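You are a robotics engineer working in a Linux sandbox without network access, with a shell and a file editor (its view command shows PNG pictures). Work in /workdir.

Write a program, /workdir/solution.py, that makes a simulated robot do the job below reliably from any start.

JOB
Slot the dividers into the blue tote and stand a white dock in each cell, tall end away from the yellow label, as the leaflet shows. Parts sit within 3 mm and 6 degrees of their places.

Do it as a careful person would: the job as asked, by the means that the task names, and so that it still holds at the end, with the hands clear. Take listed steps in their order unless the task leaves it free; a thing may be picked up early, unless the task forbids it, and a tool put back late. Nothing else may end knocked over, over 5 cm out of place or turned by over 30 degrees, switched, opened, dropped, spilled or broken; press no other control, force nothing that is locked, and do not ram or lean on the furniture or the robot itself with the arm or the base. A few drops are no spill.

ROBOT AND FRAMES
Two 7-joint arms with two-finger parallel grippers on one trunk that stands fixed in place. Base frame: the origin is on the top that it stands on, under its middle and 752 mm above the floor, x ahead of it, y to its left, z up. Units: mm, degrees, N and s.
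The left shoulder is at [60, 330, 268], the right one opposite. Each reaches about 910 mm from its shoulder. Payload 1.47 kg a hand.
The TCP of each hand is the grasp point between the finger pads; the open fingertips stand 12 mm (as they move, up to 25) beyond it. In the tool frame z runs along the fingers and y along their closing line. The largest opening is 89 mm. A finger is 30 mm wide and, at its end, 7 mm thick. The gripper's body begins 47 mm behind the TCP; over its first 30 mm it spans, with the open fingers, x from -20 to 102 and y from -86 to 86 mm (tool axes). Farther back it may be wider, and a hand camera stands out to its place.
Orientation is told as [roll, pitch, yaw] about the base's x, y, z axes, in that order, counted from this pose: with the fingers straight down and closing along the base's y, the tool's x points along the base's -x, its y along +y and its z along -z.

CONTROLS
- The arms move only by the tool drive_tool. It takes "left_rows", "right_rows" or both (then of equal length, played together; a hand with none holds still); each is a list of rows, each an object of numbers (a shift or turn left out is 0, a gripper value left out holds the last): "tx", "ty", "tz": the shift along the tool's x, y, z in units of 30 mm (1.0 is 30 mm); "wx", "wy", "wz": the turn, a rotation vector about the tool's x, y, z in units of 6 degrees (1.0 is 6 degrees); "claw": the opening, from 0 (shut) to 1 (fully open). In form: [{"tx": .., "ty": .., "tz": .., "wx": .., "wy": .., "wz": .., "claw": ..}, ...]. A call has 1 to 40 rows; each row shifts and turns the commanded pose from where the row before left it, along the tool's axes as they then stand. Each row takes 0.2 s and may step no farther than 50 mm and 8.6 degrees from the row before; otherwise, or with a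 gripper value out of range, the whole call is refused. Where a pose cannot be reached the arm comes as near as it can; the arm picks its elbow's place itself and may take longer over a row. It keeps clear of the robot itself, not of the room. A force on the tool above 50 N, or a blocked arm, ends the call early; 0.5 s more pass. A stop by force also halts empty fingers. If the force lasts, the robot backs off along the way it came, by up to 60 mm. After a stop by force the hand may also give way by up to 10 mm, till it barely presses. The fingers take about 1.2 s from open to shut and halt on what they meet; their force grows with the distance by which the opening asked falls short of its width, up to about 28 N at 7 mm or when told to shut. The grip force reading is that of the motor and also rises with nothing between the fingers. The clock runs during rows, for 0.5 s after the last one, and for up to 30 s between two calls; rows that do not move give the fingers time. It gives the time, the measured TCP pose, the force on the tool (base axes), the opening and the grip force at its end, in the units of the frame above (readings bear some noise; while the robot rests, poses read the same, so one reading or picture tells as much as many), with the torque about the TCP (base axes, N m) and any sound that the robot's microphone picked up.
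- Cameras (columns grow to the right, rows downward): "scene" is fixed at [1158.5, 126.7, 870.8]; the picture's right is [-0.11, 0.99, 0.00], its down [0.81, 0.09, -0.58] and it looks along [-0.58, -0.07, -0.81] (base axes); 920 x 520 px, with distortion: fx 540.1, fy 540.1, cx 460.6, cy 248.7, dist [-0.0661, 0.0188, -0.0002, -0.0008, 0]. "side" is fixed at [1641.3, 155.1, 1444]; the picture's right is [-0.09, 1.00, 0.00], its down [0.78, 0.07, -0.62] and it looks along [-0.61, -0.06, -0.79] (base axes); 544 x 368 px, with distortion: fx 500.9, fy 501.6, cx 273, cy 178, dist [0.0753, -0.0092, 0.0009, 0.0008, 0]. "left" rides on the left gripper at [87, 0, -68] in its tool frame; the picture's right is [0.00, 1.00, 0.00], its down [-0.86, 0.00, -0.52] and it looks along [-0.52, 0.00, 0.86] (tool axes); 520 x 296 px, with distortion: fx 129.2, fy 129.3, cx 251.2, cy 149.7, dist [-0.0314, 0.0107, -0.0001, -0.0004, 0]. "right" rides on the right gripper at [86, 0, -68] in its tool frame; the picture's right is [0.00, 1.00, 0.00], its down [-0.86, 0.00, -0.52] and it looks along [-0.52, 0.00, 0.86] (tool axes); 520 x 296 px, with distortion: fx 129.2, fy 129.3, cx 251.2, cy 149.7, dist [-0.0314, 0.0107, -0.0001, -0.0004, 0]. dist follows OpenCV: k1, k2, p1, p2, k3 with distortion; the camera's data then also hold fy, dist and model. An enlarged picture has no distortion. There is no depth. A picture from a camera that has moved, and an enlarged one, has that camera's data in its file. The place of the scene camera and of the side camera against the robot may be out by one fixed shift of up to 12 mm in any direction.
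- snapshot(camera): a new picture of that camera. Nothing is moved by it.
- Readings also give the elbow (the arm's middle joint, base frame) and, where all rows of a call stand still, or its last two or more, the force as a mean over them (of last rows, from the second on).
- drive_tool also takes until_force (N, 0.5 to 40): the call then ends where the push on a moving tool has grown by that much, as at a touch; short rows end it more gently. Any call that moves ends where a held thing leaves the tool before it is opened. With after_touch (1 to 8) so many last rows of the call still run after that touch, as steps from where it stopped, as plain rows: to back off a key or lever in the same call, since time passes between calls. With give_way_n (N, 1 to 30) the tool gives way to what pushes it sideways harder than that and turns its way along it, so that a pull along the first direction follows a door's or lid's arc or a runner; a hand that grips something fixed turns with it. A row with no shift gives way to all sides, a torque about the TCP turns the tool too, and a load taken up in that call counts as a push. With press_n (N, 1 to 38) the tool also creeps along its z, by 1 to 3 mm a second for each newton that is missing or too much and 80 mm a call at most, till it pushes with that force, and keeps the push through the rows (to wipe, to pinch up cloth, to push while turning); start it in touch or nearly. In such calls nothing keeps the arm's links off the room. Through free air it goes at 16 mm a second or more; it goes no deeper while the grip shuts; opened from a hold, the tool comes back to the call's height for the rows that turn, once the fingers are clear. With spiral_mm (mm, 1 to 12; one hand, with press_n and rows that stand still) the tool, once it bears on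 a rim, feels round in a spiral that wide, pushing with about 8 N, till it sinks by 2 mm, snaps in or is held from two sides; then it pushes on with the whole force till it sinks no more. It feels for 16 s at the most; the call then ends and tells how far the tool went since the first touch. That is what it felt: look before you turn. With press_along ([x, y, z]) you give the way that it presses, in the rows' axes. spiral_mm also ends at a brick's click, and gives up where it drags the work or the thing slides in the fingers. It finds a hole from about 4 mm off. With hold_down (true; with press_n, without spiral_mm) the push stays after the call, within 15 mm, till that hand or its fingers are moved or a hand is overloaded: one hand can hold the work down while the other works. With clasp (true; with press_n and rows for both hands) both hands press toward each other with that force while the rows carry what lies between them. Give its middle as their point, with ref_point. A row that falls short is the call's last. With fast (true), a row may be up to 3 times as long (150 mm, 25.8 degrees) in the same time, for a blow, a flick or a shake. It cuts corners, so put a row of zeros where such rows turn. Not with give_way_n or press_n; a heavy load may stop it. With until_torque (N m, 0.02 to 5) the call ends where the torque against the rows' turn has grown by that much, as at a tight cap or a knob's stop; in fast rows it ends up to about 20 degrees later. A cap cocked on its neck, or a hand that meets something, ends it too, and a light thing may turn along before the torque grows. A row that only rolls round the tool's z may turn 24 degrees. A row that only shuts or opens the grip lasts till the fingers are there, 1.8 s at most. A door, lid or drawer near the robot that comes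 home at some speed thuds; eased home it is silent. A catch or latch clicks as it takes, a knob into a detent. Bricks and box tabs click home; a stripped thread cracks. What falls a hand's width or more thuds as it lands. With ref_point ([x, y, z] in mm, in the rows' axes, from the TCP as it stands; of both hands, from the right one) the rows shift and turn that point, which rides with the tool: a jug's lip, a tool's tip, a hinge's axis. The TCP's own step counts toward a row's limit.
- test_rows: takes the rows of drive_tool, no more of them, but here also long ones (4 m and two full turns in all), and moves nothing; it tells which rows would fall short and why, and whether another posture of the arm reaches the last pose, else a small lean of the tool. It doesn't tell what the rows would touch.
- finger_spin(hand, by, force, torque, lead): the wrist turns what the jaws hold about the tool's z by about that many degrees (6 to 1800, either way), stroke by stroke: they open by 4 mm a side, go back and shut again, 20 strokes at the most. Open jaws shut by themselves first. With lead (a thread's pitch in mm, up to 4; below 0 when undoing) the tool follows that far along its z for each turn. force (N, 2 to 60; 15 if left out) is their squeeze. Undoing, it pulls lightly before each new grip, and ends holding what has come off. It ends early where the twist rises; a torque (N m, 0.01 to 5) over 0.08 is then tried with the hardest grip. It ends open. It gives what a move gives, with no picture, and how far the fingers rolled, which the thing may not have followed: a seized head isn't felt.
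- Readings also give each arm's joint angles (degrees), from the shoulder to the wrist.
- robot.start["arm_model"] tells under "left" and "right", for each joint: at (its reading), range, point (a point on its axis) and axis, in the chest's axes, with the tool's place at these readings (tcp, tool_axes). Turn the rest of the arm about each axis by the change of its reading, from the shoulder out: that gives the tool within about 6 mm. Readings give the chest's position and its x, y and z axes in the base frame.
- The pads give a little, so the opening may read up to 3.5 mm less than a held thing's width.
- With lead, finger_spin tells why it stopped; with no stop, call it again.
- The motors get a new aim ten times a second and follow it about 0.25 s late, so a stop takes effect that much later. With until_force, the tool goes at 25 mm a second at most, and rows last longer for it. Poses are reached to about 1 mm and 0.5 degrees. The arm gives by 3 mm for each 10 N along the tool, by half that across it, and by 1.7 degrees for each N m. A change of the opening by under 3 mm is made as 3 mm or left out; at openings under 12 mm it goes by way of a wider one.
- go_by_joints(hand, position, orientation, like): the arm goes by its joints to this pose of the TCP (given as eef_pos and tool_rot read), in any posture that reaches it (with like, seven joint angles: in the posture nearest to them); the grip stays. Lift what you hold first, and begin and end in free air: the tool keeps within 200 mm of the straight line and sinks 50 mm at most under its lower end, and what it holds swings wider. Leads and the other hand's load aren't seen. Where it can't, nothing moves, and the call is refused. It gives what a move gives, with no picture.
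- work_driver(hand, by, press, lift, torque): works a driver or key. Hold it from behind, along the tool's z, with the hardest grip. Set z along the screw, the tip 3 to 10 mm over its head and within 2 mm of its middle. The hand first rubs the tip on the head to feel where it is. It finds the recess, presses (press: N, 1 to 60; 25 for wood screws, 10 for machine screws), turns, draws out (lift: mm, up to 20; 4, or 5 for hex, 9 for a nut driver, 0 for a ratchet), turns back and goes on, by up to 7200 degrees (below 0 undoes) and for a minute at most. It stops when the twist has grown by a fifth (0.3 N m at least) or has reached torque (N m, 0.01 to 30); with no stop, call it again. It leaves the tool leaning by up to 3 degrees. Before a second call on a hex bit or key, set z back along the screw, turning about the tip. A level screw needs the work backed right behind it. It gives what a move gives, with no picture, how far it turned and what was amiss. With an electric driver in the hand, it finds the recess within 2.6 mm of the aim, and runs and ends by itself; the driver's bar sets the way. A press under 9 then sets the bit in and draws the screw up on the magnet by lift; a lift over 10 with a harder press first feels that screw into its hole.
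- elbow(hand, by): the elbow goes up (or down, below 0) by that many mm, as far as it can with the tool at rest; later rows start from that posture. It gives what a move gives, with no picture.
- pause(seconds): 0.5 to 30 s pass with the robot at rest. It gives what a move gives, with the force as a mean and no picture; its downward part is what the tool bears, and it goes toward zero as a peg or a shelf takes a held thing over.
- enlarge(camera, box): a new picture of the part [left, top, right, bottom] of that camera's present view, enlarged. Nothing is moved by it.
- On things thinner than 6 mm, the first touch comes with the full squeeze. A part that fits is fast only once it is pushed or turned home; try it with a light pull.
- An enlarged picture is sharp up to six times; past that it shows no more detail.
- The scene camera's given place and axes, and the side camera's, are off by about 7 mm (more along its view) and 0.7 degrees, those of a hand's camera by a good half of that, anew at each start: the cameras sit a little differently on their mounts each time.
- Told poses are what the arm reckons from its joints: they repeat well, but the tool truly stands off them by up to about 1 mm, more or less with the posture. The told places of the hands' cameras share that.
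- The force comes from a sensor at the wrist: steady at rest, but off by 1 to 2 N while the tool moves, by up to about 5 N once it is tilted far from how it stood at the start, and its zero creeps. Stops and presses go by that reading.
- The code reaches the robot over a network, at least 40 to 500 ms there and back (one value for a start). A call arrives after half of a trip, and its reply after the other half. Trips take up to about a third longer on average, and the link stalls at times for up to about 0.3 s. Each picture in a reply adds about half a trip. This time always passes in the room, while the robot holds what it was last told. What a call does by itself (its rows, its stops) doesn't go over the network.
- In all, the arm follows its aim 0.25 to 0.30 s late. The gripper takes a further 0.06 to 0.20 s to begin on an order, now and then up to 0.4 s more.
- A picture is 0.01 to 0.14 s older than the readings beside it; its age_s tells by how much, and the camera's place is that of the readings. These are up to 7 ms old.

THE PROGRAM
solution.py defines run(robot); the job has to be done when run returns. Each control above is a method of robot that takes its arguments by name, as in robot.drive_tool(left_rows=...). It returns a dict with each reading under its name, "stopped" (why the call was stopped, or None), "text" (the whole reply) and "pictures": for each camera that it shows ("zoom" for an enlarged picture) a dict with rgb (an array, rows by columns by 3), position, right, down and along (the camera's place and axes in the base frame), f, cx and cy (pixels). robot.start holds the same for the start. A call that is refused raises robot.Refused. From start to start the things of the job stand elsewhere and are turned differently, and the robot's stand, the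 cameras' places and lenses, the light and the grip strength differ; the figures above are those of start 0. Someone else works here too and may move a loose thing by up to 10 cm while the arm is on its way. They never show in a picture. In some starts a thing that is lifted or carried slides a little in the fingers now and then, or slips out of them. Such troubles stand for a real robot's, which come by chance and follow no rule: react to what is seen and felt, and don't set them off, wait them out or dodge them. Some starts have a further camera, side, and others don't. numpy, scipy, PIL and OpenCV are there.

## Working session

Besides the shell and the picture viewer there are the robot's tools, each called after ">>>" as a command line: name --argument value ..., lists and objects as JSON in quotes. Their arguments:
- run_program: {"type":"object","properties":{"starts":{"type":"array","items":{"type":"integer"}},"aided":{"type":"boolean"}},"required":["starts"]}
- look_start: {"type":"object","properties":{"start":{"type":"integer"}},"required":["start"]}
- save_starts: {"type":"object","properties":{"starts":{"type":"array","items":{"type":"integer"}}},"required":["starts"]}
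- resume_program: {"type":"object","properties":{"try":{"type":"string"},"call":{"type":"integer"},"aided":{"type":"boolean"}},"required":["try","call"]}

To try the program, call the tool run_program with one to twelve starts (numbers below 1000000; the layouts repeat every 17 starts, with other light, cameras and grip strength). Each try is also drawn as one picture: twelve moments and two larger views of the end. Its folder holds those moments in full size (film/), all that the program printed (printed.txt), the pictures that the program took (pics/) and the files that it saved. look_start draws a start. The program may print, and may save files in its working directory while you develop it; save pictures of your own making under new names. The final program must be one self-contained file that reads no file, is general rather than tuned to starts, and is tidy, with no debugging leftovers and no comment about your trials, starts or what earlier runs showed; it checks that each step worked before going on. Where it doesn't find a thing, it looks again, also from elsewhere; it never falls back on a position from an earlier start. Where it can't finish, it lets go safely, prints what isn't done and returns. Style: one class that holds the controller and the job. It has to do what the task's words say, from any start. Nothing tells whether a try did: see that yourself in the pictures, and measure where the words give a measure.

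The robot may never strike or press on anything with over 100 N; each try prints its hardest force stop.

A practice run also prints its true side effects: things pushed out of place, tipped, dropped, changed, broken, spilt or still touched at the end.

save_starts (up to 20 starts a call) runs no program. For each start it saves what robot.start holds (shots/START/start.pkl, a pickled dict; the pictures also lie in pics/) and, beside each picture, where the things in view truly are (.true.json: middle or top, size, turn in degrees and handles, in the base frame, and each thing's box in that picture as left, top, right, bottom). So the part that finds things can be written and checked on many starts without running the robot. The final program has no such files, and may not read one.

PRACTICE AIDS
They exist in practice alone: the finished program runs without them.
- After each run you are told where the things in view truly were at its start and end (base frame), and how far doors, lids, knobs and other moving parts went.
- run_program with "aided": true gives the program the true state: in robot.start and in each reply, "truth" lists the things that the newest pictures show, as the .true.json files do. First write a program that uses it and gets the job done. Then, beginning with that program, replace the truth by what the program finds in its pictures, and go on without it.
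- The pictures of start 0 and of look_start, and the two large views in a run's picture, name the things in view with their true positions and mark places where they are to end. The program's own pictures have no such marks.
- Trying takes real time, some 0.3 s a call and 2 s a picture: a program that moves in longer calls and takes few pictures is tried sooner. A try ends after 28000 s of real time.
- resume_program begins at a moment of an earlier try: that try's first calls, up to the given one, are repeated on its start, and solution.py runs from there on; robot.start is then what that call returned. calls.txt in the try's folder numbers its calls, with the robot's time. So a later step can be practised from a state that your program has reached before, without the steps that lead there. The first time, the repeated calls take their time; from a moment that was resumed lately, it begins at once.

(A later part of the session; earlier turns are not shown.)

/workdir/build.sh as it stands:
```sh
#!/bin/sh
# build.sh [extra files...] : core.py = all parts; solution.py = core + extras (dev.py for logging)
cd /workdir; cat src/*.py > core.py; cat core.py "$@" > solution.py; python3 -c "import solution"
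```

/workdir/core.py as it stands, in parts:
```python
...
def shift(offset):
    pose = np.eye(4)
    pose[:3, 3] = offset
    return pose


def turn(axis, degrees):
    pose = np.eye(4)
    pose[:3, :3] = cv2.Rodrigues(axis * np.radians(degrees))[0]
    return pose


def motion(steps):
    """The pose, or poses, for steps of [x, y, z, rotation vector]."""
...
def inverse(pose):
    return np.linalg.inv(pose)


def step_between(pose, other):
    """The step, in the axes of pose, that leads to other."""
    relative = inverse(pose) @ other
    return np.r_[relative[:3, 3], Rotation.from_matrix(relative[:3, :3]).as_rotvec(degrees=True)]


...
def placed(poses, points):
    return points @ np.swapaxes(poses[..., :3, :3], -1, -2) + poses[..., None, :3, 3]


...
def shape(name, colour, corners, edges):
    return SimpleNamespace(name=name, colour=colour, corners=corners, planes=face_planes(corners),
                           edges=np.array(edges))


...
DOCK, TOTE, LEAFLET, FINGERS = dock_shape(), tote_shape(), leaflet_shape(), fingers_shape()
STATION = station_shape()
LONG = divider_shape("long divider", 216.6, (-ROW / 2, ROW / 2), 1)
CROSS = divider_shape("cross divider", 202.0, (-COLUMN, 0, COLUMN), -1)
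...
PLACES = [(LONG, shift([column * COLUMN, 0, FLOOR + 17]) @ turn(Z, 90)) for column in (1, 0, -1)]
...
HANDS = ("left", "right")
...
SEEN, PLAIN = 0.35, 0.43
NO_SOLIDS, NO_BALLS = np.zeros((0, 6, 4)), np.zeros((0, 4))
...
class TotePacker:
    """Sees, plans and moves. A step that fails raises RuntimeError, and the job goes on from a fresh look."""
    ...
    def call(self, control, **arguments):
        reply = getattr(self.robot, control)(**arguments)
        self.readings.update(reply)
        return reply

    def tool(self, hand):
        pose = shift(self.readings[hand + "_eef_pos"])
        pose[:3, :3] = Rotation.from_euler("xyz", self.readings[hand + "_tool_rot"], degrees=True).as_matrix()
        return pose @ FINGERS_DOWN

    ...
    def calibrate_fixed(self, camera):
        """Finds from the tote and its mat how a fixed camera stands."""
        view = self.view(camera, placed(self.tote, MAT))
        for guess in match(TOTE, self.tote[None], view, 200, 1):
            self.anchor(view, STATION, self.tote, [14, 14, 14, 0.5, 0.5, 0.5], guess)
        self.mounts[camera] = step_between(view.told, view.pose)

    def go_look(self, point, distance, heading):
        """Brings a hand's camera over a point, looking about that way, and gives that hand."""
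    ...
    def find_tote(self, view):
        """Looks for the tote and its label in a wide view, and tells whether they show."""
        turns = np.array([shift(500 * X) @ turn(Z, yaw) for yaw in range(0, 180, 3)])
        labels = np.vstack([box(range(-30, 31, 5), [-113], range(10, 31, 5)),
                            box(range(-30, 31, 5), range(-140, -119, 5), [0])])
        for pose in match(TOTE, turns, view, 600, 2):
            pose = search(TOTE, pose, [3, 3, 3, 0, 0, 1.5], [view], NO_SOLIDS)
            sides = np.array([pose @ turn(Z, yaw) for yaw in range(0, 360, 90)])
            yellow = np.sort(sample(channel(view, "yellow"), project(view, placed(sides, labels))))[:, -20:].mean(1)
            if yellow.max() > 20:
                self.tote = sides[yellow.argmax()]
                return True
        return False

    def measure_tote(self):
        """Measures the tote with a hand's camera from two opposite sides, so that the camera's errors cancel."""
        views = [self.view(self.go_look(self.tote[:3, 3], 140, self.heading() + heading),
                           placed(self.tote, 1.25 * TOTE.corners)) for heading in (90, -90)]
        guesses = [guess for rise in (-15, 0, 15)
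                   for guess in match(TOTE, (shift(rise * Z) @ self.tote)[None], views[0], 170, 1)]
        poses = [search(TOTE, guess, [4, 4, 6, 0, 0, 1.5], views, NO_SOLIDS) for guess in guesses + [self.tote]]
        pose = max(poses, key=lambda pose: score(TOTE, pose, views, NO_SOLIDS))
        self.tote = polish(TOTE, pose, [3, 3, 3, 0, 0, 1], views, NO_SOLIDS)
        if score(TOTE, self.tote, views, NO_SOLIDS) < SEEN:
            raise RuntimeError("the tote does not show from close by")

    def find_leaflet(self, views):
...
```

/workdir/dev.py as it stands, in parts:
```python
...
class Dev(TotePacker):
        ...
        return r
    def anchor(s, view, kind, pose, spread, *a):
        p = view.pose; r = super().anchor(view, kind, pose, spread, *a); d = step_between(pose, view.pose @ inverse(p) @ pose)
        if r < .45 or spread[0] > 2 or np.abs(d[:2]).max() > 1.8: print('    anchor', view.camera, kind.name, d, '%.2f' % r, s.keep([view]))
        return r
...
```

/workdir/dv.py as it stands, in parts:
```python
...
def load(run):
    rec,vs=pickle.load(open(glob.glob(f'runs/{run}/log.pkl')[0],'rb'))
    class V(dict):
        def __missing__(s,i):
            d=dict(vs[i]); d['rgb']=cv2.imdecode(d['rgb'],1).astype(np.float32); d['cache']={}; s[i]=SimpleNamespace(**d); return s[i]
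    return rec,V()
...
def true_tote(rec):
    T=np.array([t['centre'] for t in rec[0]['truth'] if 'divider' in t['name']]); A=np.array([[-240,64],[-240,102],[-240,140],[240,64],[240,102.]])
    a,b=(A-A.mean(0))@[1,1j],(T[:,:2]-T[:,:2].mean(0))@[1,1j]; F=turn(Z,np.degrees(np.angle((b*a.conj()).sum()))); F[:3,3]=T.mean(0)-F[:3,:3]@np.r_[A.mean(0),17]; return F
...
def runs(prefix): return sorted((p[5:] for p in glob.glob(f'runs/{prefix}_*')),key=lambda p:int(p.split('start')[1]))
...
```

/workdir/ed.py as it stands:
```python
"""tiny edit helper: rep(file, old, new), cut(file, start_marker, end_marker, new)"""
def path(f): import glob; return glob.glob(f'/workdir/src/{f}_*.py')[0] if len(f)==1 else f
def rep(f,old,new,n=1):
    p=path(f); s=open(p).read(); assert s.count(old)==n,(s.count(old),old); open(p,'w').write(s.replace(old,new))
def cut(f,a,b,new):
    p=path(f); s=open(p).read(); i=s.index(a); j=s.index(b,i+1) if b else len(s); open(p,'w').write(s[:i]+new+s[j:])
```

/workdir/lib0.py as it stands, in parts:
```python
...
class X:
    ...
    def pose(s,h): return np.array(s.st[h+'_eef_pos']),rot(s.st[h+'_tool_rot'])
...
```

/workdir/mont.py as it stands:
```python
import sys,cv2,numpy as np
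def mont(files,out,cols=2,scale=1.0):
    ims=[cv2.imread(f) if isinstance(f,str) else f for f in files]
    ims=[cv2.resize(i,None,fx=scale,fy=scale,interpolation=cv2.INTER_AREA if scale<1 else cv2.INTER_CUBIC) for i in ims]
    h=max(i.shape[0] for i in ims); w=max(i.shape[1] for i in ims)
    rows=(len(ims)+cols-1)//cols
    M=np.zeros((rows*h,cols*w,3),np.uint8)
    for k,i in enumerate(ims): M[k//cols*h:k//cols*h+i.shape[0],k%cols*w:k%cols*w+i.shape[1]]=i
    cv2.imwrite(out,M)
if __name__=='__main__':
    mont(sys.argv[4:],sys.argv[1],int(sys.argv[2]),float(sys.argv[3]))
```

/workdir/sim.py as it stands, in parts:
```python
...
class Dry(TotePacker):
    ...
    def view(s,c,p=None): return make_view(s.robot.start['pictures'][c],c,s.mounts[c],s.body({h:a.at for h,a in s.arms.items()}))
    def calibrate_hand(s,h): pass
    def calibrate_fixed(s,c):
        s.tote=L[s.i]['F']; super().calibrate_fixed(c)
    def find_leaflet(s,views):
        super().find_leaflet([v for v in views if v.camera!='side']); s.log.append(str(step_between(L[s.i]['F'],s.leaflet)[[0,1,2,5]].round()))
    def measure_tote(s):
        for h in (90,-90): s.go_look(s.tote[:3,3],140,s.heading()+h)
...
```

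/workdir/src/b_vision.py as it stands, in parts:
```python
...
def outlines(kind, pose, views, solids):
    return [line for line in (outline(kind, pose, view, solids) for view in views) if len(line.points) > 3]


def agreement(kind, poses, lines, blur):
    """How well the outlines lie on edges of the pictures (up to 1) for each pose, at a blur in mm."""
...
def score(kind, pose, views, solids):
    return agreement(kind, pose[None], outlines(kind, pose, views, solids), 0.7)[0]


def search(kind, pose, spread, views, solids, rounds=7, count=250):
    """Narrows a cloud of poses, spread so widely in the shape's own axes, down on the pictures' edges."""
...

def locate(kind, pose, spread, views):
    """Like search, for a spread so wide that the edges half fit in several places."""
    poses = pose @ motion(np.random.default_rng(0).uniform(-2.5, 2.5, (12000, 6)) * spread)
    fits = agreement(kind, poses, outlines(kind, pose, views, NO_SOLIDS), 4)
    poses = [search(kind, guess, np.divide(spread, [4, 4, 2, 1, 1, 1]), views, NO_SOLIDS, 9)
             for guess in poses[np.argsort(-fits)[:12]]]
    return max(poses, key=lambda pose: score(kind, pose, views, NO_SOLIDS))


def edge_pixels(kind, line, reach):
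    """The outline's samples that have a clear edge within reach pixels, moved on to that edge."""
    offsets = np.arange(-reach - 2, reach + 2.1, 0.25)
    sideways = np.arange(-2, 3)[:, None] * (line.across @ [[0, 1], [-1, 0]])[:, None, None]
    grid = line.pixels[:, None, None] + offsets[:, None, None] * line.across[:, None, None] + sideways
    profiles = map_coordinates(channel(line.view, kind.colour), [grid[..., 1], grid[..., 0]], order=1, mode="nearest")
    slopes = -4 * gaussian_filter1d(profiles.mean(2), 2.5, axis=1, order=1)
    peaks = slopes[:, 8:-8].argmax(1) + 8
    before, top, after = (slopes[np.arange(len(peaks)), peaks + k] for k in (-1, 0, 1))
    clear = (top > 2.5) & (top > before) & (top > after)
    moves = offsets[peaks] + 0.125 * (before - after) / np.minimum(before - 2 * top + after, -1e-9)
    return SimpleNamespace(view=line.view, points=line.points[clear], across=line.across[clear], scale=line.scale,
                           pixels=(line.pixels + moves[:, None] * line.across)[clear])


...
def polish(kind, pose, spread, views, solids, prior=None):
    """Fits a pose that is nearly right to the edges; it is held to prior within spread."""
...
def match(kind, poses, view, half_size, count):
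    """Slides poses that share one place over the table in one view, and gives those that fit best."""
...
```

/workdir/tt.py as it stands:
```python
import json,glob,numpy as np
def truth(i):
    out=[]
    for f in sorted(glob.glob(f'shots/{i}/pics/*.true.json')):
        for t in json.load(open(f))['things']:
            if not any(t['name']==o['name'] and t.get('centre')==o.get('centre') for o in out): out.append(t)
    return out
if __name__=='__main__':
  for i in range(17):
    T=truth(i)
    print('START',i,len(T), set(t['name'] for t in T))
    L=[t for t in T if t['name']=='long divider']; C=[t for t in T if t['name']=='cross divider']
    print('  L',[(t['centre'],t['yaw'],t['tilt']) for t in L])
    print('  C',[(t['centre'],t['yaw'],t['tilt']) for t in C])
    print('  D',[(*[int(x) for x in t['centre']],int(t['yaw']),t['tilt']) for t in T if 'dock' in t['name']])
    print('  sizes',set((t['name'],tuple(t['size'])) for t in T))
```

```bash
cd /workdir && cat > e3.py <<'EOF'
from ed import *
cut('e','    def anchor','    def calibrate_hand','''    def anchor(self, view, kind, pose, spread):
        """Corrects a view's pose by a shape whose pose is known, and tells how plainly it shows that shape."""
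        solids = self.solids()
        found = (locate if spread[0] > 2 else search)(kind, pose, 1.5 * np.array(spread), [view], solids)
        found = polish(kind, found, spread, [view], solids, pose)
        plainness = score(kind, found, [view], solids)
        if plainness > SEEN:
            view.pose = pose @ inverse(found) @ view.pose
        return plainness

''')
rep('e','''        for guess in match(TOTE, self.tote[None], view, 200, 1):
            self.anchor(view, STATION, self.tote, [14, 14, 14, 0.5, 0.5, 0.5], guess)
''','''        self.anchor(view, STATION, self.tote, [14, 14, 14, 0.5, 0.5, 0.5])
''')
cut('e','    def measure_tote','    def find_leaflet','''    def measure_tote(self):
        """Measures the tote with a hand's camera from opposite sides, so that the camera's errors cancel."""
        views = []
        for heading in (-90, 90, -90):
            hand = self.go_look(self.tote[:3, 3], 150, self.heading() + heading)
            views = views[-1:] + [self.view(hand, placed(self.tote, 1.25 * TOTE.corners))]
            self.tote = locate(TOTE, self.tote, [20, 20, 7, 0, 0, 1], views, NO_SOLIDS)
        self.tote = polish(TOTE, self.tote, [3, 3, 3, 0, 0, 1], views, NO_SOLIDS)
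        if score(TOTE, self.tote, views, NO_SOLIDS) < SEEN:
            raise RuntimeError("the tote does not show from close by")

''')
rep('e','turns = np.array([shift(500 * X) @','turns = np.array([shift([500, 0, 4]) @')
rep('e','search(TOTE, pose, [3, 3, 3, 0, 0, 1.5], [view], NO_SOLIDS)','search(TOTE, pose, [3, 3, 0, 0, 0, 1.5], [view], NO_SOLIDS)')
cut('b','def locate','def edge_pixels','''def locate(kind, pose, spread, views, solids):
    """Like search, for a spread so wide that the edges half fit in several places."""
    poses = pose @ motion(np.random.default_rng(0).uniform(-2.5, 2.5, (12000, 6)) * spread)
    fits = agreement(kind, poses, outlines(kind, pose, views, solids), spread[0] / 5)
    poses = [search(kind, guess, np.divide(spread, [4, 4, 2, 1, 1, 1]), views, solids, 9)
             for guess in poses[np.argsort(-fits)[:12]]]
    return max(poses, key=lambda pose: score(kind, pose, views, solids))


''')
EOF
python3 e3.py; ./build.sh dev.py; cat > t20.py <<'EOF'
from dv import *
from sim import Dry
from tt import truth
import os
def test(v,G):
    v.pose=v.told; v.cache={}; d=SimpleNamespace(solids=lambda:NO_SOLIDS); s=TotePacker.anchor(d,v,STATION,G,[14,14,14,.5,.5,.5])
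    E=TOTE.edges; sides=[score(SimpleNamespace(colour='blue',edges=E[(E[:,0,2]>30)&(E[:,3]@o>.5)]),G,[v],NO_SOLIDS) for o in (X,-X,Y,-Y)]
    return '%s %.2f min %.2f'%(v.camera[:2],s,min(sides))
if sys.argv[1]=='r':
  for run in runs('015'):
    rec,V=load(run); G=true_tote(rec); print(run[4:],[test(V[i],G) for i in range(1,5) if V[i].camera not in HANDS],end='; ')
else:
  for i in sorted(int(d) for d in os.listdir('shots')):
    d=Dry(i); G=true_tote([dict(truth=truth(i))]); print(i,*[test(d.view(c),G) for c in d.fixed_cameras],end='; ')
EOF
python3 t20.py r & python3 t20.py s > /tmp/o; wait; echo; cat /tmp/o
```

```text
start1 ['sc 0.57 min 0.24', 'si 0.51 min 0.24']; start2 ['sc 0.53 min 0.34', 'si 0.55 min 0.20']; start3 ['sc 0.51 min 0.45']; start4 ['sc 0.54 min 0.47', 'si 0.56 min 0.44']; start5 ['sc 0.52 min 0.43', 'si 0.42 min 0.37']; start6 ['sc 0.54 min 0.44', 'si 0.54 min 0.39']; start7 ['sc 0.56 min 0.46']; start8 ['sc 0.62 min 0.33', 'si 0.53 min 0.33']; start9 ['sc 0.47 min 0.10']; start10 ['sc 0.63 min 0.46', 'si 0.56 min 0.43']; start11 ['sc 0.57 min 0.37', 'si 0.49 min 0.33']; start12 ['sc 0.53 min 0.29', 'si 0.60 min 0.10']; 
0 sc 0.56 min 0.23 si 0.58 min 0.17; 1 sc 0.56 min 0.24 si 0.55 min 0.30; 2 sc 0.55 min 0.25 si 0.59 min 0.28; 3 sc 0.49 min 0.40 si 0.51 min 0.40; 4 sc 0.53 min 0.40 si 0.60 min 0.46; 5 sc 0.51 min 0.40 si 0.47 min 0.14; 6 sc 0.53 min 0.41 si 0.60 min 0.40; 7 sc 0.55 min 0.43 si 0.64 min 0.46; 8 sc 0.63 min 0.44 si 0.52 min 0.31; 9 sc 0.48 min 0.01 si 0.47 min 0.44; 10 sc 0.62 min 0.44 si 0.60 min 0.44; 11 sc 0.56 min 0.32 si 0.49 min 0.31; 12 sc 0.52 min 0.17 si 0.60 min 0.10; 13 sc 0.54 min 0.38 si 0.59 min 0.39; 14 sc 0.51 min 0.39 si 0.57 min 0.41; 15 sc 0.52 min 0.37 si 0.62 min 0.40; 16 sc 0.58 min 0.39 si 0.52 min 0.37; 17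 sc 0.62 min 0.33 si 0.53 min 0.50; 18 sc 0.49 min 0.28 si 0.46 min 0.39; 20 sc 0.64 min 0.33 si 0.62 min 0.38; 25 sc 0.52 min 0.33 si 0.56 min 0.26; 26 sc 0.48 min 0.21 si 0.48 min 0.46; 33 sc 0.49 min 0.25 si 0.44 min 0.23; 34 sc 0.52 min 0.36 si 0.56 min 0.38; 37 sc 0.52 min 0.36 si 0.54 min 0.38; 42 sc 0.49 min 0.38 si 0.50 min 0.30; 43 sc 0.58 min 0.50 si 0.63 min 0.41; 50 sc 0.55 min 0.29 si 0.57 min 0.48; 59 sc 0.56 min 0.37 si 0.47 min 0.38; 76 sc 0.45 min 0.35 si 0.57 min 0.36; 100 sc 0.55 min 0.44 si 0.52 min 0.23; 101 sc 0.43 min 0.41 si 0.54 min 0.35; 102 sc 0.57 min 0.22 si 0.59 min 0.36; 103 sc 0.55 min 0.42 si 0.58 min 0.41; 104 sc 0.60 min 0.44 si 0.44 min 0.31; 105 sc 0.57 min 0.34 si 0.57 min 0.38; 106 sc 0.57 min 0.42 si 0.61 min 0.46; 
```

```bash
cd /workdir && python3 - <<'EOF'
from ed import *
cut('t20.py',"    E=TOTE.edges","if sys.argv","""    P=[(DOCK,shift(t['centre'])@turn(Z,t['yaw'])) for t in T if 'dock' in t['name']]; L=[outlines(k,p,[v],NO_SOLIDS) for k,p in P]
    D=np.array(list(product(np.arange(-12,12.1,.5),repeat=2))); S=motion(np.c_[D@v.pose[:3,:2].T,np.zeros((len(D),3))])
    f=sum(agreement(k,S@p,l,.7) for (k,p),l in zip(P,L))
    return '%s %.2f %.1f'%(v.camera[:2],s,np.linalg.norm(D[f.argmax()]))
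""")
rep('t20.py',"G=true_tote(rec);","G=true_tote(rec); T=rec[0]['truth'];")
rep('t20.py',"d=Dry(i);","d=Dry(i); T=truth(i);")
EOF
python3 t20.py r & python3 t20.py s > /tmp/o; wait; echo; cat /tmp/o
```

```text
start1 ['sc 0.57 1.1', 'si 0.51 1.6']; start2 ['sc 0.53 0.7', 'si 0.55 0.5']; start3 ['sc 0.51 0.0']; start4 ['sc 0.54 0.0', 'si 0.56 1.1']; start5 ['sc 0.52 0.5', 'si 0.42 0.0']; start6 ['sc 0.54 0.5', 'si 0.54 1.0']; start7 ['sc 0.56 0.7']; start8 ['sc 0.62 1.1', 'si 0.53 0.7']; start9 ['sc 0.47 0.7']; start10 ['sc 0.63 1.1', 'si 0.56 1.0']; start11 ['sc 0.57 1.1', 'si 0.49 0.5']; start12 ['sc 0.53 0.7', 'si 0.60 0.7']; 
0 sc 0.56 0.5 si 0.58 2.2; 1 sc 0.56 1.8 si 0.55 3.2; 2 sc 0.55 0.5 si 0.59 1.8; 3 sc 0.49 0.5 si 0.51 3.6; 4 sc 0.53 0.7 si 0.60 1.1; 5 sc 0.51 1.1 si 0.47 0.0; 6 sc 0.53 0.7 si 0.60 3.9; 7 sc 0.55 1.1 si 0.64 0.7; 8 sc 0.63 2.5 si 0.52 1.1; 9 sc 0.48 1.1 si 0.47 1.1; 10 sc 0.62 0.5 si 0.60 1.4; 11 sc 0.56 1.1 si 0.49 1.1; 12 sc 0.52 1.0 si 0.60 1.1; 13 sc 0.54 1.4 si 0.59 1.6; 14 sc 0.51 0.5 si 0.57 1.8; 15 sc 0.52 1.0 si 0.62 0.5; 16 sc 0.58 0.5 si 0.52 1.1; 17 sc 0.62 1.4 si 0.53 1.4; 18 sc 0.49 1.6 si 0.46 1.8; 20 sc 0.64 1.6 si 0.62 5.0; 25 sc 0.52 0.5 si 0.56 5.4; 26 sc 0.48 0.7 si 0.48 1.6; 33 sc 0.49 0.7 si 0.44 1.4; 34 sc 0.52 1.4 si 0.56 5.5; 37 sc 0.52 0.5 si 0.54 1.6; 42 sc 0.49 0.5 si 0.50 0.7; 43 sc 0.58 1.4 si 0.63 1.1; 50 sc 0.55 1.0 si 0.57 2.7; 59 sc 0.56 1.1 si 0.47 0.0; 76 sc 0.45 0.0 si 0.57 3.2; 100 sc 0.55 1.1 si 0.52 2.1; 101 sc 0.43 1.5 si 0.54 0.7; 102 sc 0.57 1.5 si 0.59 4.0; 103 sc 0.55 1.4 si 0.58 2.7; 104 sc 0.60 0.7 si 0.44 1.1; 105 sc 0.57 1.5 si 0.57 6.0; 106 sc 0.57 0.5 si 0.61 1.1; 
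```

```bash
cd /workdir && cat > ev.py <<'EOF'
"""true final errors of seated parts from aided logs: python3 ev.py RUN [v]"""
from dv import *
def errs(T,G):
    out=[]
    for t in T:
        k=next(k for k in (DOCK,LONG,CROSS) if k.name in t['name']); P=inverse(G)@shift(t['centre'])@turn(Z,t['yaw'])
        i=min((i for i in range(17) if PLACES[i][0] is k),key=lambda i:np.linalg.norm(PLACES[i][1][:3,3]-P[:3,3])); m=360 if k is DOCK else 180
        out.append(np.r_[i,P[:3,3]-PLACES[i][1][:3,3],(step_between(PLACES[i][1],P)[5]+m/2)%m-m/2])
    return np.array(out)
if __name__=='__main__':
  A=[];B=[]
  for run in runs(sys.argv[1]):
    rec,V=load(run); G=true_tote(rec); F=rec[-1]['tote']; T=next(r['truth'] for r in rec[::-1] if len(r['truth'])>=16); E=errs([t for t in T if 'dock' in t['name'] or 'divider' in t['name']],G); D=E[E[:,0]>4]; d=np.hypot(D[:,1],D[:,2])
    print(run[4:],'mean',D[:,1:].mean(0),'sd',D[:,1:].std(0),'worst',np.sort(d)[-3:],'yaw %.0f'%np.abs(D[:,4]).max(),'div %.1f'%np.linalg.norm(E[E[:,0]<5,1:4],axis=1).max())
    if d.max()<6:
      A+=list(D)
      for a,b in zip(rec,rec[1:]):
        if a['who']=='line_up' and b['who']=='put' and a['kind']=='dock' and np.abs(step_between(F,b['pose'])[:2]).max()<100:
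            n=lambda r:min((t for t in r['truth']),key=lambda t:np.linalg.norm(t['centre']-r['out'][:3,3])); q=step_between(F,b['pose'])[:2]
            row=np.r_[step_between(F,a['out'])[:2]-q,step_between(G,shift(n(a)['centre']))[:2]-q,step_between(F,b['out'])[:2]-q,step_between(G,shift(n(b)['centre']))[:2]-q]
            if np.abs(row).max()<8: B.append(row)
  A=np.array(A); B=np.array(B); rms=lambda x:np.round(np.r_[x.mean(0),x.std(0)],2).tolist()
  print('all',rms(A[:,1:3]),'hover seen',rms(B[:,:2]),'hover true',rms(B[:,2:4]),'hover vis err',rms(B[:,:2]-B[:,2:4]),'put vis err',rms(B[:,4:6]-B[:,6:8]),'hover->put true',rms(B[:,6:8]-B[:,2:4]),'seen',rms(B[:,4:6]-B[:,:2]),'put seen',rms(B[:,4:6]),sep='\n' if 0 else ' ')
  if len(sys.argv)>2:
    for i in range(5,17): print(PLACES[i][1][:2,3],rms(A[A[:,0]==i,1:3]))
EOF
python3 ev.py 015 v
```

```text
start1 mean [ 0.2 -0.1  0.5 -0.2] sd [0.9 0.8 0.  1. ] worst [1.6 1.7 2.7] yaw 2 div 1.2
start2 mean [-22.7 -14.1  -3.5  13.6] sd [169.7  15.2   0.   41.1] worst [242.7 242.8 244.8] yaw 143 div 263.4
start3 mean [-0.5  1.4  0.5  0.6] sd [0.7 0.8 0.  1. ] worst [2.3 2.3 2.6] yaw 2 div 1.2
start4 mean [-0.8  0.9  1.5  1.1] sd [0.5 1.  0.  1.1] worst [2.3 2.3 2.5] yaw 3 div 1.9
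start5 mean [-1.3  1.4  0.5  0.7] sd [0.6 0.7 0.  0.8] worst [2.7 2.8 3.4] yaw 2 div 1.4
start6 mean [-1.   1.6  0.5  1.4] sd [0.6 0.7 0.  1. ] worst [2.6 2.8 3. ] yaw 3 div 1.8
start7 mean [-0.   1.3  1.5  1.1] sd [0.4 0.7 0.  0.5] worst [1.6 1.9 2.6] yaw 2 div 1.6
start8 mean [-0.8  0.9  0.5 -0.5] sd [0.5 0.9 0.  0.7] worst [2.1 2.1 2.5] yaw 2 div 1.3
start9 mean [-0.5  0.6  0.5  0.4] sd [1.  0.8 0.  0.5] worst [1.7 2.3 2.7] yaw 1 div 0.7
start10 mean [-24.  -12.7  -3.5 -14.9] sd [168.    9.2   0.   47.7] worst [242.2 242.8 243.3] yaw 165 div 249.2
start11 mean [-0.   0.2  0.5  0.4] sd [0.7 0.7 0.  0.5] worst [1.4 1.4 1.5] yaw 1 div 1.5
start12 mean [0.6 1.5 0.5 0.6] sd [0.7 0.6 0.  0.7] worst [2.2 2.2 2.3] yaw 1 div 1.7
all [-0.42, 0.96, 0.87, 0.96] hover seen [0.02, -0.0, 0.33, 0.35] hover true [-0.45, 0.1, 0.76, 0.71] hover vis err [0.47, -0.1, 0.67, 0.64] put vis err [1.02, -0.63, 0.62, 0.64] hover->put true [-0.06, 0.8, 0.75, 0.84] seen [0.49, 0.27, 0.79, 0.9] put seen [0.51, 0.27, 0.73, 0.78]
[-77.1  73.4] [-0.52, 1.38, 0.78, 0.92]
[-25.7  73.4] [-0.63, 1.5, 0.48, 0.56]
[25.7 73.4] [-0.58, 1.34, 0.69, 0.85]
[77.1 73.4] [-0.44, 0.43, 0.91, 0.63]
[-77.1   0. ] [-0.44, 1.15, 0.71, 0.86]
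[-25.7   0. ] [-0.22, 0.48, 0.95, 0.7]
[25.7  0. ] [-0.54, 1.06, 1.2, 0.68]
[77.1  0. ] [-0.31, 0.82, 1.02, 0.73]
[-77.1 -73.4] [-0.48, 1.0, 0.77, 1.33]
[-25.7 -73.4] [-0.41, 0.98, 0.67, 0.41]
[ 25.7 -73.4] [-0.41, 1.24, 0.65, 0.51]
[ 77.1 -73.4] [-0.04, 0.25, 1.05, 1.47]
```

```bash
cd /workdir && python3 - <<'EOF'
import re,glob,numpy as np,pickle
A=[np.r_[np.array(m[1].split(),float),float(m[2])] for f in glob.glob('runs/015_*/log.txt') for m in re.finditer(r'lower True \[(.*?)\] opening (\S+)',open(f).read())]
A=np.array(A)
for s in (A[:,3]>20,A[:,3]<20): print(s.sum(),A[s].mean(0).round(2),A[s].std(0).round(2))
import json; print([t for t in json.load(open(glob.glob('shots/0/**/*scene*.true.json',recursive=True)[0]))][5] if 1 else 0)
EOF
grep -c "slipped" runs/015_*/log.txt; grep -h "Setback" runs/015_start{3,4,5,6,7,8,9,11,12}/log.txt | sort | uniq -c
cat > x2.py <<'EOF'

def run(robot):
    np.set_printoptions(precision=2, suppress=True, linewidth=200)
    d = TotePacker(robot); h = 'right'; P = d.tool(h); C = np.zeros(3)
    def go(v, n=1, still=0, **k):
        nonlocal C
        d.call('drive_tool', right_rows=[dict(tx=v[0] / 30 / n, ty=v[1] / 30 / n, tz=v[2] / 30 / n)] * n + [{}] * still, **k); C = C + v
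        s = step_between(P, d.tool(h)); print(v, n, still, k, s - np.r_[C, 0, 0, 0])
    for k in ({}, dict(until_force=15)):
        go((0, 0, 0), **k); go((20, 0, 0), 4, **k); go((0, 0, 0), **k); go((0, 0, 0), 5, **k); go((0, 20, 0), 4, 3, **k)
        for _ in range(4): go((0.3, 0, 0), **k)
        for _ in range(3): go((-0.3, 0, 0), **k)
        for _ in range(3): go((0, 1, 0), **k)
        for _ in range(2): go((0, 0, -20), 4, **k); go((0, 0, 20), 4, **k)
EOF
./build.sh x2.py
```

```text
153 [ 5.000e-02 -3.000e-02 -8.000e-01  3.739e+01] [0.53 0.53 1.48 6.54]
60 [ 0.09 -0.06 -0.25  2.38] [0.42 0.38 1.08 0.11]
runs/015_start1/log.txt:0
runs/015_start10/log.txt:0
runs/015_start11/log.txt:2
runs/015_start12/log.txt:3
runs/015_start2/log.txt:0
runs/015_start3/log.txt:3
runs/015_start4/log.txt:4
runs/015_start5/log.txt:0
runs/015_start6/log.txt:2
runs/015_start7/log.txt:1
runs/015_start8/log.txt:1
runs/015_start9/log.txt:0
      2 Setback: a cross divider slipped out.
      1 Setback: a dock is not where it was.
     12 Setback: a dock slipped out.
      2 Setback: a long divider slipped out.Traceback (most recent call last):
  File "<stdin>", line 5, in <module>
IndexError: list index out of range
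```

>>> run_program --starts '[3]' --aided true

```text
start 3: the program ran to its end; ended at 41 s after 38 calls; force stops 0; side effects: none; picture: runs/016_start3/film.png
truly, at the start (base frame, mm): long divider middle [260.0, -131.0, 17.0], turned 0.0 degrees; long divider middle [260.0, -93.0, 17.0], turned 0.0 degrees; long divider middle [260.0, -55.0, 17.0], turned 0.0 degrees; cross divider middle [740.0, -131.0, 17.0], turned 0.0 degrees; cross divider middle [740.0, -93.0, 17.0], turned 0.0 degrees; white charging dock middle [333.0, -287.0, 24.0], turned 4.0 degrees; white charging dock middle [253.0, -287.0, 24.0], turned 0.0 degrees; white charging dock middle [181.0, -287.0, 24.0], turned 3.0 degrees; white charging dock middle [332.0, -199.0, 24.0], turned 4.0 degrees; white charging dock middle [256.0, -199.0, 24.0], turned 1.0 degrees; white charging dock middle [180.0, -199.0, 24.0], turned -3.0 degrees; white charging dock middle [667.0, -287.0, 24.0], turned 1.0 degrees; white charging dock middle [743.0, -287.0, 24.0], turned 3.0 degrees; white charging dock middle [821.0, -287.0, 24.0], turned 4.0 degrees; white charging dock middle [667.0, -199.0, 24.0], turned 3.0 degrees; white charging dock middle [743.0, -199.0, 24.0], turned -2.0 degrees
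truly, at the end (base frame, mm): long divider middle [260.0, -131.0, 17.0], turned 0.0 degrees; long divider middle [260.0, -93.0, 17.0], turned 0.0 degrees; long divider middle [260.0, -55.0, 17.0], turned 0.0 degrees; cross divider middle [740.0, -131.0, 17.0], turned 0.0 degrees; cross divider middle [740.0, -93.0, 17.0], turned 0.0 degrees; white charging dock middle [333.0, -287.0, 24.0], turned 4.0 degrees; white charging dock middle [253.0, -287.0, 24.0], turned 0.0 degrees; white charging dock middle [181.0, -287.0, 24.0], turned 3.0 degrees; white charging dock middle [332.0, -199.0, 24.0], turned 4.0 degrees; white charging dock middle [256.0, -199.0, 24.0], turned 1.0 degrees; white charging dock middle [180.0, -199.0, 24.0], turned -3.0 degrees; white charging dock middle [667.0, -287.0, 24.0], turned 1.0 degrees; white charging dock middle [743.0, -287.0, 24.0], turned 3.0 degrees; white charging dock middle [821.0, -287.0, 24.0], turned 4.0 degrees; white charging dock middle [667.0, -199.0, 24.0], turned 3.0 degrees; white charging dock middle [743.0, -199.0, 24.0], turned -2.0 degrees
(0, 0, 0) 1 0 {} [-0.1  0.2  0.   0.  -0.  -0. ]
(20, 0, 0) 4 0 {} [-0.1  -0.13  0.03 -0.1  -0.   -0.  ]
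(0, 0, 0) 1 0 {} [-0.3  -0.13  0.13  0.   -0.   -0.  ]
(0, 0, 0) 5 0 {} [-0.3  -0.13  0.13  0.   -0.   -0.  ]
(0, 20, 0) 4 3 {} [-0.17  0.07  0.1   0.   -0.   -0.  ]
(0.3, 0, 0) 1 0 {} [-0.47 -0.03  0.1  -0.1  -0.   -0.  ]
(0.3, 0, 0) 1 0 {} [-0.77 -0.03  0.1   0.   -0.   -0.  ]
(0.3, 0, 0) 1 0 {} [-0.17  0.57 -0.01  0.   -0.   -0.  ]
(0.3, 0, 0) 1 0 {} [-0.47  0.57 -0.01 -0.1  -0.   -0.  ]
(-0.3, 0, 0) 1 0 {} [-0.17  0.57 -0.01  0.   -0.   -0.  ]
(-0.3, 0, 0) 1 0 {} [ 0.13  0.57 -0.01  0.   -0.   -0.  ]
(-0.3, 0, 0) 1 0 {} [-0.37 -0.13  0.3  -0.1  -0.   -0.  ]
(0, 1, 0) 1 0 {} [-0.27  0.57  0.29  0.   -0.   -0.  ]
(0, 1, 0) 1 0 {} [-0.17 -0.63  0.29  0.   -0.   -0.  ]
(0, 1, 0) 1 0 {} [ 0.12  0.07  0.19  0.   -0.   -0.  ]
(0, 0, -20) 4 0 {} [-0.85  0.63 -0.31 -0.1  -0.   -0.  ]
(0, 0, 20) 4 0 {} [-0.18  0.07 -0.11 -0.1   0.1   0.1 ]
(0, 0, -20) 4 0 {} [-0.05  0.04 -0.11 -0.1  -0.   -0.  ]
(0, 0, 20) 4 0 {} [ 0.02  0.37 -0.01 -0.1   0.1   0.1 ]
(0, 0, 0) 1 0 {'until_force': 15} [ 0.12  0.37 -0.11 -0.1  -0.   -0.  ]
(20, 0, 0) 4 0 {'until_force': 15} [ 0.02  0.84 -0.18  0.   -0.   -0.  ]
(0, 0, 0) 1 0 {'until_force': 15} [-0.18  0.74 -0.18  0.   -0.   -0.  ]
(0, 0, 0) 5 0 {'until_force': 15} [-0.08  0.74 -0.18  0.   -0.   -0.  ]
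(0, 20, 0) 4 3 {'until_force': 15} [-0.25  0.14  0.28 -0.1  -0.   -0.  ]
(0.3, 0, 0) 1 0 {'until_force': 15} [-0.65  0.14  0.29 -0.1  -0.   -0.  ]
(0.3, 0, 0) 1 0 {'until_force': 15} [-0.95  0.14  0.29 -0.1  -0.   -0.  ]
(0.3, 0, 0) 1 0 {'until_force': 15} [-1.25  0.14  0.29 -0.1  -0.   -0.  ]
(0.3, 0, 0) 1 0 {'until_force': 15} [ 0.05  0.04 -0.72 -0.1  -0.   -0.  ]
(-0.3, 0, 0) 1 0 {'until_force': 15} [ 0.25  0.14 -0.72 -0.1  -0.   -0.  ]
(-0.3, 0, 0) 1 0 {'until_force': 15} [-0.75  0.24 -0.62 -0.1  -0.   -0.  ]
(-0.3, 0, 0) 1 0 {'until_force': 15} [-0.35  0.24 -0.62 -0.1  -0.   -0.  ]
(0, 1, 0) 1 0 {'until_force': 15} [-0.36  0.44 -0.52  0.   -0.   -0.  ]
(0, 1, 0) 1 0 {'until_force': 15} [-0.26 -0.56 -0.42 -0.1  -0.   -0.  ]
(0, 1, 0) 1 0 {'until_force': 15} [ 0.04  0.24 -0.42  0.   -0.   -0.  ]
(0, 0, -20) 4 0 {'until_force': 15} [-0.33  0.31  0.08  0.   -0.   -0.  ]
(0, 0, 20) 4 0 {'until_force': 15} [-0.66  0.04 -0.42 -0.1   0.    0.1 ]
(0, 0, -20) 4 0 {'until_force': 15} [ 0.17  0.21 -0.32  0.   -0.   -0.  ]
(0, 0, 20) 4 0 {'until_force': 15} [-0.56  0.34 -0.02 -0.1   0.1  -0.  ]
```

```bash
cd /workdir; cat > t21.py <<'EOF'
from ev import *
R={}
for run in runs('015'):
    if run[9:] in ('1','2','10'): continue
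    rec,V=load(run); G=true_tote(rec); F=rec[-1]['tote']; T=next(r['truth'] for r in rec[::-1] if len(r['truth'])>=16); E=errs(T,G)
    for e in E[E[:,0]<5]: R.setdefault('div%d'%e[0],[]).append(e[1:])
    for i,r in enumerate(rec):
        if r['kind']=='dock' and r['score']>.5:
            t=min(r['truth'],key=lambda t:np.linalg.norm(t['centre']-r['out'][:3,3])); P=shift(t['centre'])@turn(Z,t['yaw']); s=step_between(inverse(G)@P,inverse(F)@r['out'])
            if np.abs(s).max()<6:
                v=V[r['views'][0]]; side=np.sign(step_between(P,v.pose)[1]) if r['who']!='survey' else 0
                R.setdefault((r['who'],side),[]).append(s)
print(t)
for k,v in R.items(): print(k,len(v),np.round(np.mean(v,0),2).tolist(),np.round(np.std(v,0),2).tolist())
EOF
python3 t21.py
```

```text
{'name': 'white charging dock', 'centre': [663.0, 222.0, 35.0], 'size': [44.0, 66.0, 48.0], 'yaw': 44.0, 'tilt': 0, 'foot_top_z': [11.0, 59.0]}
div0 9 [-0.13, 0.51, 0.0, 0.04] [0.76, 0.63, 0.0, 0.25]
div1 9 [-0.28, 0.53, 0.0, 0.04] [0.75, 0.69, 0.0, 0.25]
div2 9 [-0.48, 0.43, 0.0, 0.04] [0.64, 0.67, 0.0, 0.25]
div3 9 [-0.39, 0.15, 0.0, 0.15] [0.81, 0.4, 0.0, 0.19]
div4 9 [-0.33, 0.54, 0.0, 0.15] [0.48, 0.63, 0.0, 0.19]
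('survey', 0) 171 [-0.02, -0.41, -1.07, 0.01, 0.04, -0.41] [0.76, 0.52, 0.58, 0.47, 0.67, 0.92]
('pick', np.float64(1.0)) 55 [0.19, -1.04, -1.17, 0.01, -0.06, 0.15] [0.77, 1.16, 0.48, 0.27, 0.55, 0.96]
('line_up', np.float64(-1.0)) 140 [0.5, -0.27, -0.26, 0.6, 0.33, -0.18] [0.77, 0.72, 0.67, 1.07, 0.37, 0.58]
('put', np.float64(1.0)) 48 [1.04, -0.83, -1.2, -0.0, -0.0, -0.33] [0.61, 0.55, 0.42, 0.0, 0.0, 0.66]
('line_up', np.float64(1.0)) 100 [0.6, -0.26, -0.29, 0.19, 0.39, -0.14] [0.57, 0.63, 0.54, 0.88, 0.58, 0.8]
('pick', np.float64(-1.0)) 60 [0.48, -1.22, -1.03, 0.02, 0.13, 0.15] [0.85, 1.06, 0.63, 0.46, 0.77, 0.57]
('put', np.float64(-1.0)) 57 [0.88, -0.63, -1.2, -0.0, -0.0, -0.41] [0.75, 0.64, 0.41, 0.0, 0.0, 0.66]
```

```bash
cd /workdir && for s in 12 5; do grep -B4 -A2 "lower False" runs/015_start$s/log.txt | sed 's/  */ /g' | cut -c1-150 | head -14; echo; done; grep -h "stop " runs/015_start{3,4,5,6,7,8,9,11,12}/log.txt | grep -v changed | sed 's/  */ /g' | cut -c1-60 | tr '\n' ';'; sed -n '178,186p' runs/015_start12/calls.txt | cut -c1-250
```

```text
 opening 2.4
 fit 89 line_up long divider 0.73 moved [-0.9 1.1 -1.9 0.4 -0. 0.1] ERR [-0.2 0.8 -1.2] yaw 0.5 tilt 0/0
 fit 90 line_up long divider 0.72 moved [-0.1 0.1 0. 0.2 0.2 0.1] ERR [-0.9 0.5 -1.3] yaw -0.1 tilt 0/1
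 stop 93 drive_tool stopped in row 8 (left hand): the force on the tool changed [-0.4 -0.9 1.2]
 lower False [-0.4 0.6 44.2] opening 2.4 [-0.6 -0.2 -0.4]
 fit 91 line_up long divider 0.76 moved [-0.3 -0.2 0.2 0.1 -0.5 -0. ] ERR [-0.6 0.5 -0.5] yaw 0.3 tilt 1/1
 fit 92 line_up long divider 0.76 moved [-0. 0.1 0.1 -0.1 0. -0.1] ERR [-0.8 0.4 -0.6] yaw -0.2 tilt 0/1
 stop 106 drive_tool stopped in row 9 (left hand): the force on the tool changed [-0.4 -0.4 -0.5]
 lower False [ 0.4 0.2 44.1] opening 2.4 [-0.4 -0.6 -0.5]
 fit 93 line_up long divider 0.73 moved [-0.1 0. -0.4 0.1 -0. 0.1] ERR [-0.6 -0.3 -1.3] yaw -0.2 tilt 0/1
 fit 94 line_up long divider 0.73 moved [ 0.2 -0. 0.4 0.1 -0.1 -0. ] ERR [-0.6 -0.3 -1.3] yaw -0.3 tilt 0/0

 opening 2.3
 fit 109 line_up cross divider 0.68 moved [-0.8 -0.7 -0.1 0.3 0.1 -0.1] ERR [0.1 1.2 0.4] yaw -0.2 tilt 0/180
 fit 110 line_up cross divider 0.69 moved [-0. -0.2 -0.3 0.1 -0. 0. ] ERR [-0.5 0.6 -0.4] yaw -0.1 tilt 0/180
 stop 157 drive_tool stopped in row 6 (left hand): the force on the tool changed [ 0.2 -0.1 -0.3]
 lower False [ 0.1 0.4 43.7] opening 2.3 [ 0.6 -0.2 -0.5]
 fit 111 line_up cross divider 0.67 moved [-0.3 0.4 0.1 -0. -0.1 -0.1] ERR [-0.2 0.3 -0.4] yaw -0.1 tilt 0/179
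 fit 112 line_up cross divider 0.67 moved [-0. 0.2 -0. 0.1 0. -0. ] ERR [0.3 1.3 0. ] yaw -0.1 tilt 0/180

 stop 190 drive_tool stopped in row 16 (right hand): the for; stop 235 drive_tool stopped in row 6 (left hand): the held ; stop 401 drive_tool stopped in row 11 (right hand): the hel; stop 501 drive_tool stopped in row 11 (right hand): the hel; stop 599 drive_tool stopped in row 17 (right hand): the for; stop 193 drive_tool stopped in row 6 (left hand): the held ; stop 463 drive_tool stopped in row 13 (left hand): the held; stop 598 drive_tool stopped in row 14 (left hand): the held; stop 696 drive_tool stopped in row 7 (left hand): the held ; stop 487 drive_tool stopped in row 17 (right hand): the for; stop 109 drive_tool stopped in row 9 (left hand): the held ; stop 501 drive_tool stopped in row 5 (left hand): the held ; stop 392 drive_tool stopped in row 10 (left hand): the held; stop 77 drive_tool stopped in row 10 (left hand): the held ; stop 430 drive_tool stopped in row 18 (right hand): the for; stop 303 drive_tool stopped in row 12 (left hand): the held; stop 481 go_by_joints stopped (left hand): the held thing l; stop 192 drive_tool stopped in row 7 (left hand): the held ; stop 306 drive_tool stopped in row 14 (left hand): the held; stop 580 go_by_joints stopped (left hand): the held thing l;178 212.9 s drive_tool
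179 214.1 s drive_tool
180 217.6 s drive_tool
181 217.7 s enlarge
182 217.9 s enlarge
183 218.1 s enlarge
184 218.4 s enlarge
185 221.1 s go_by_joints
186 223.5 s drive_tool
```

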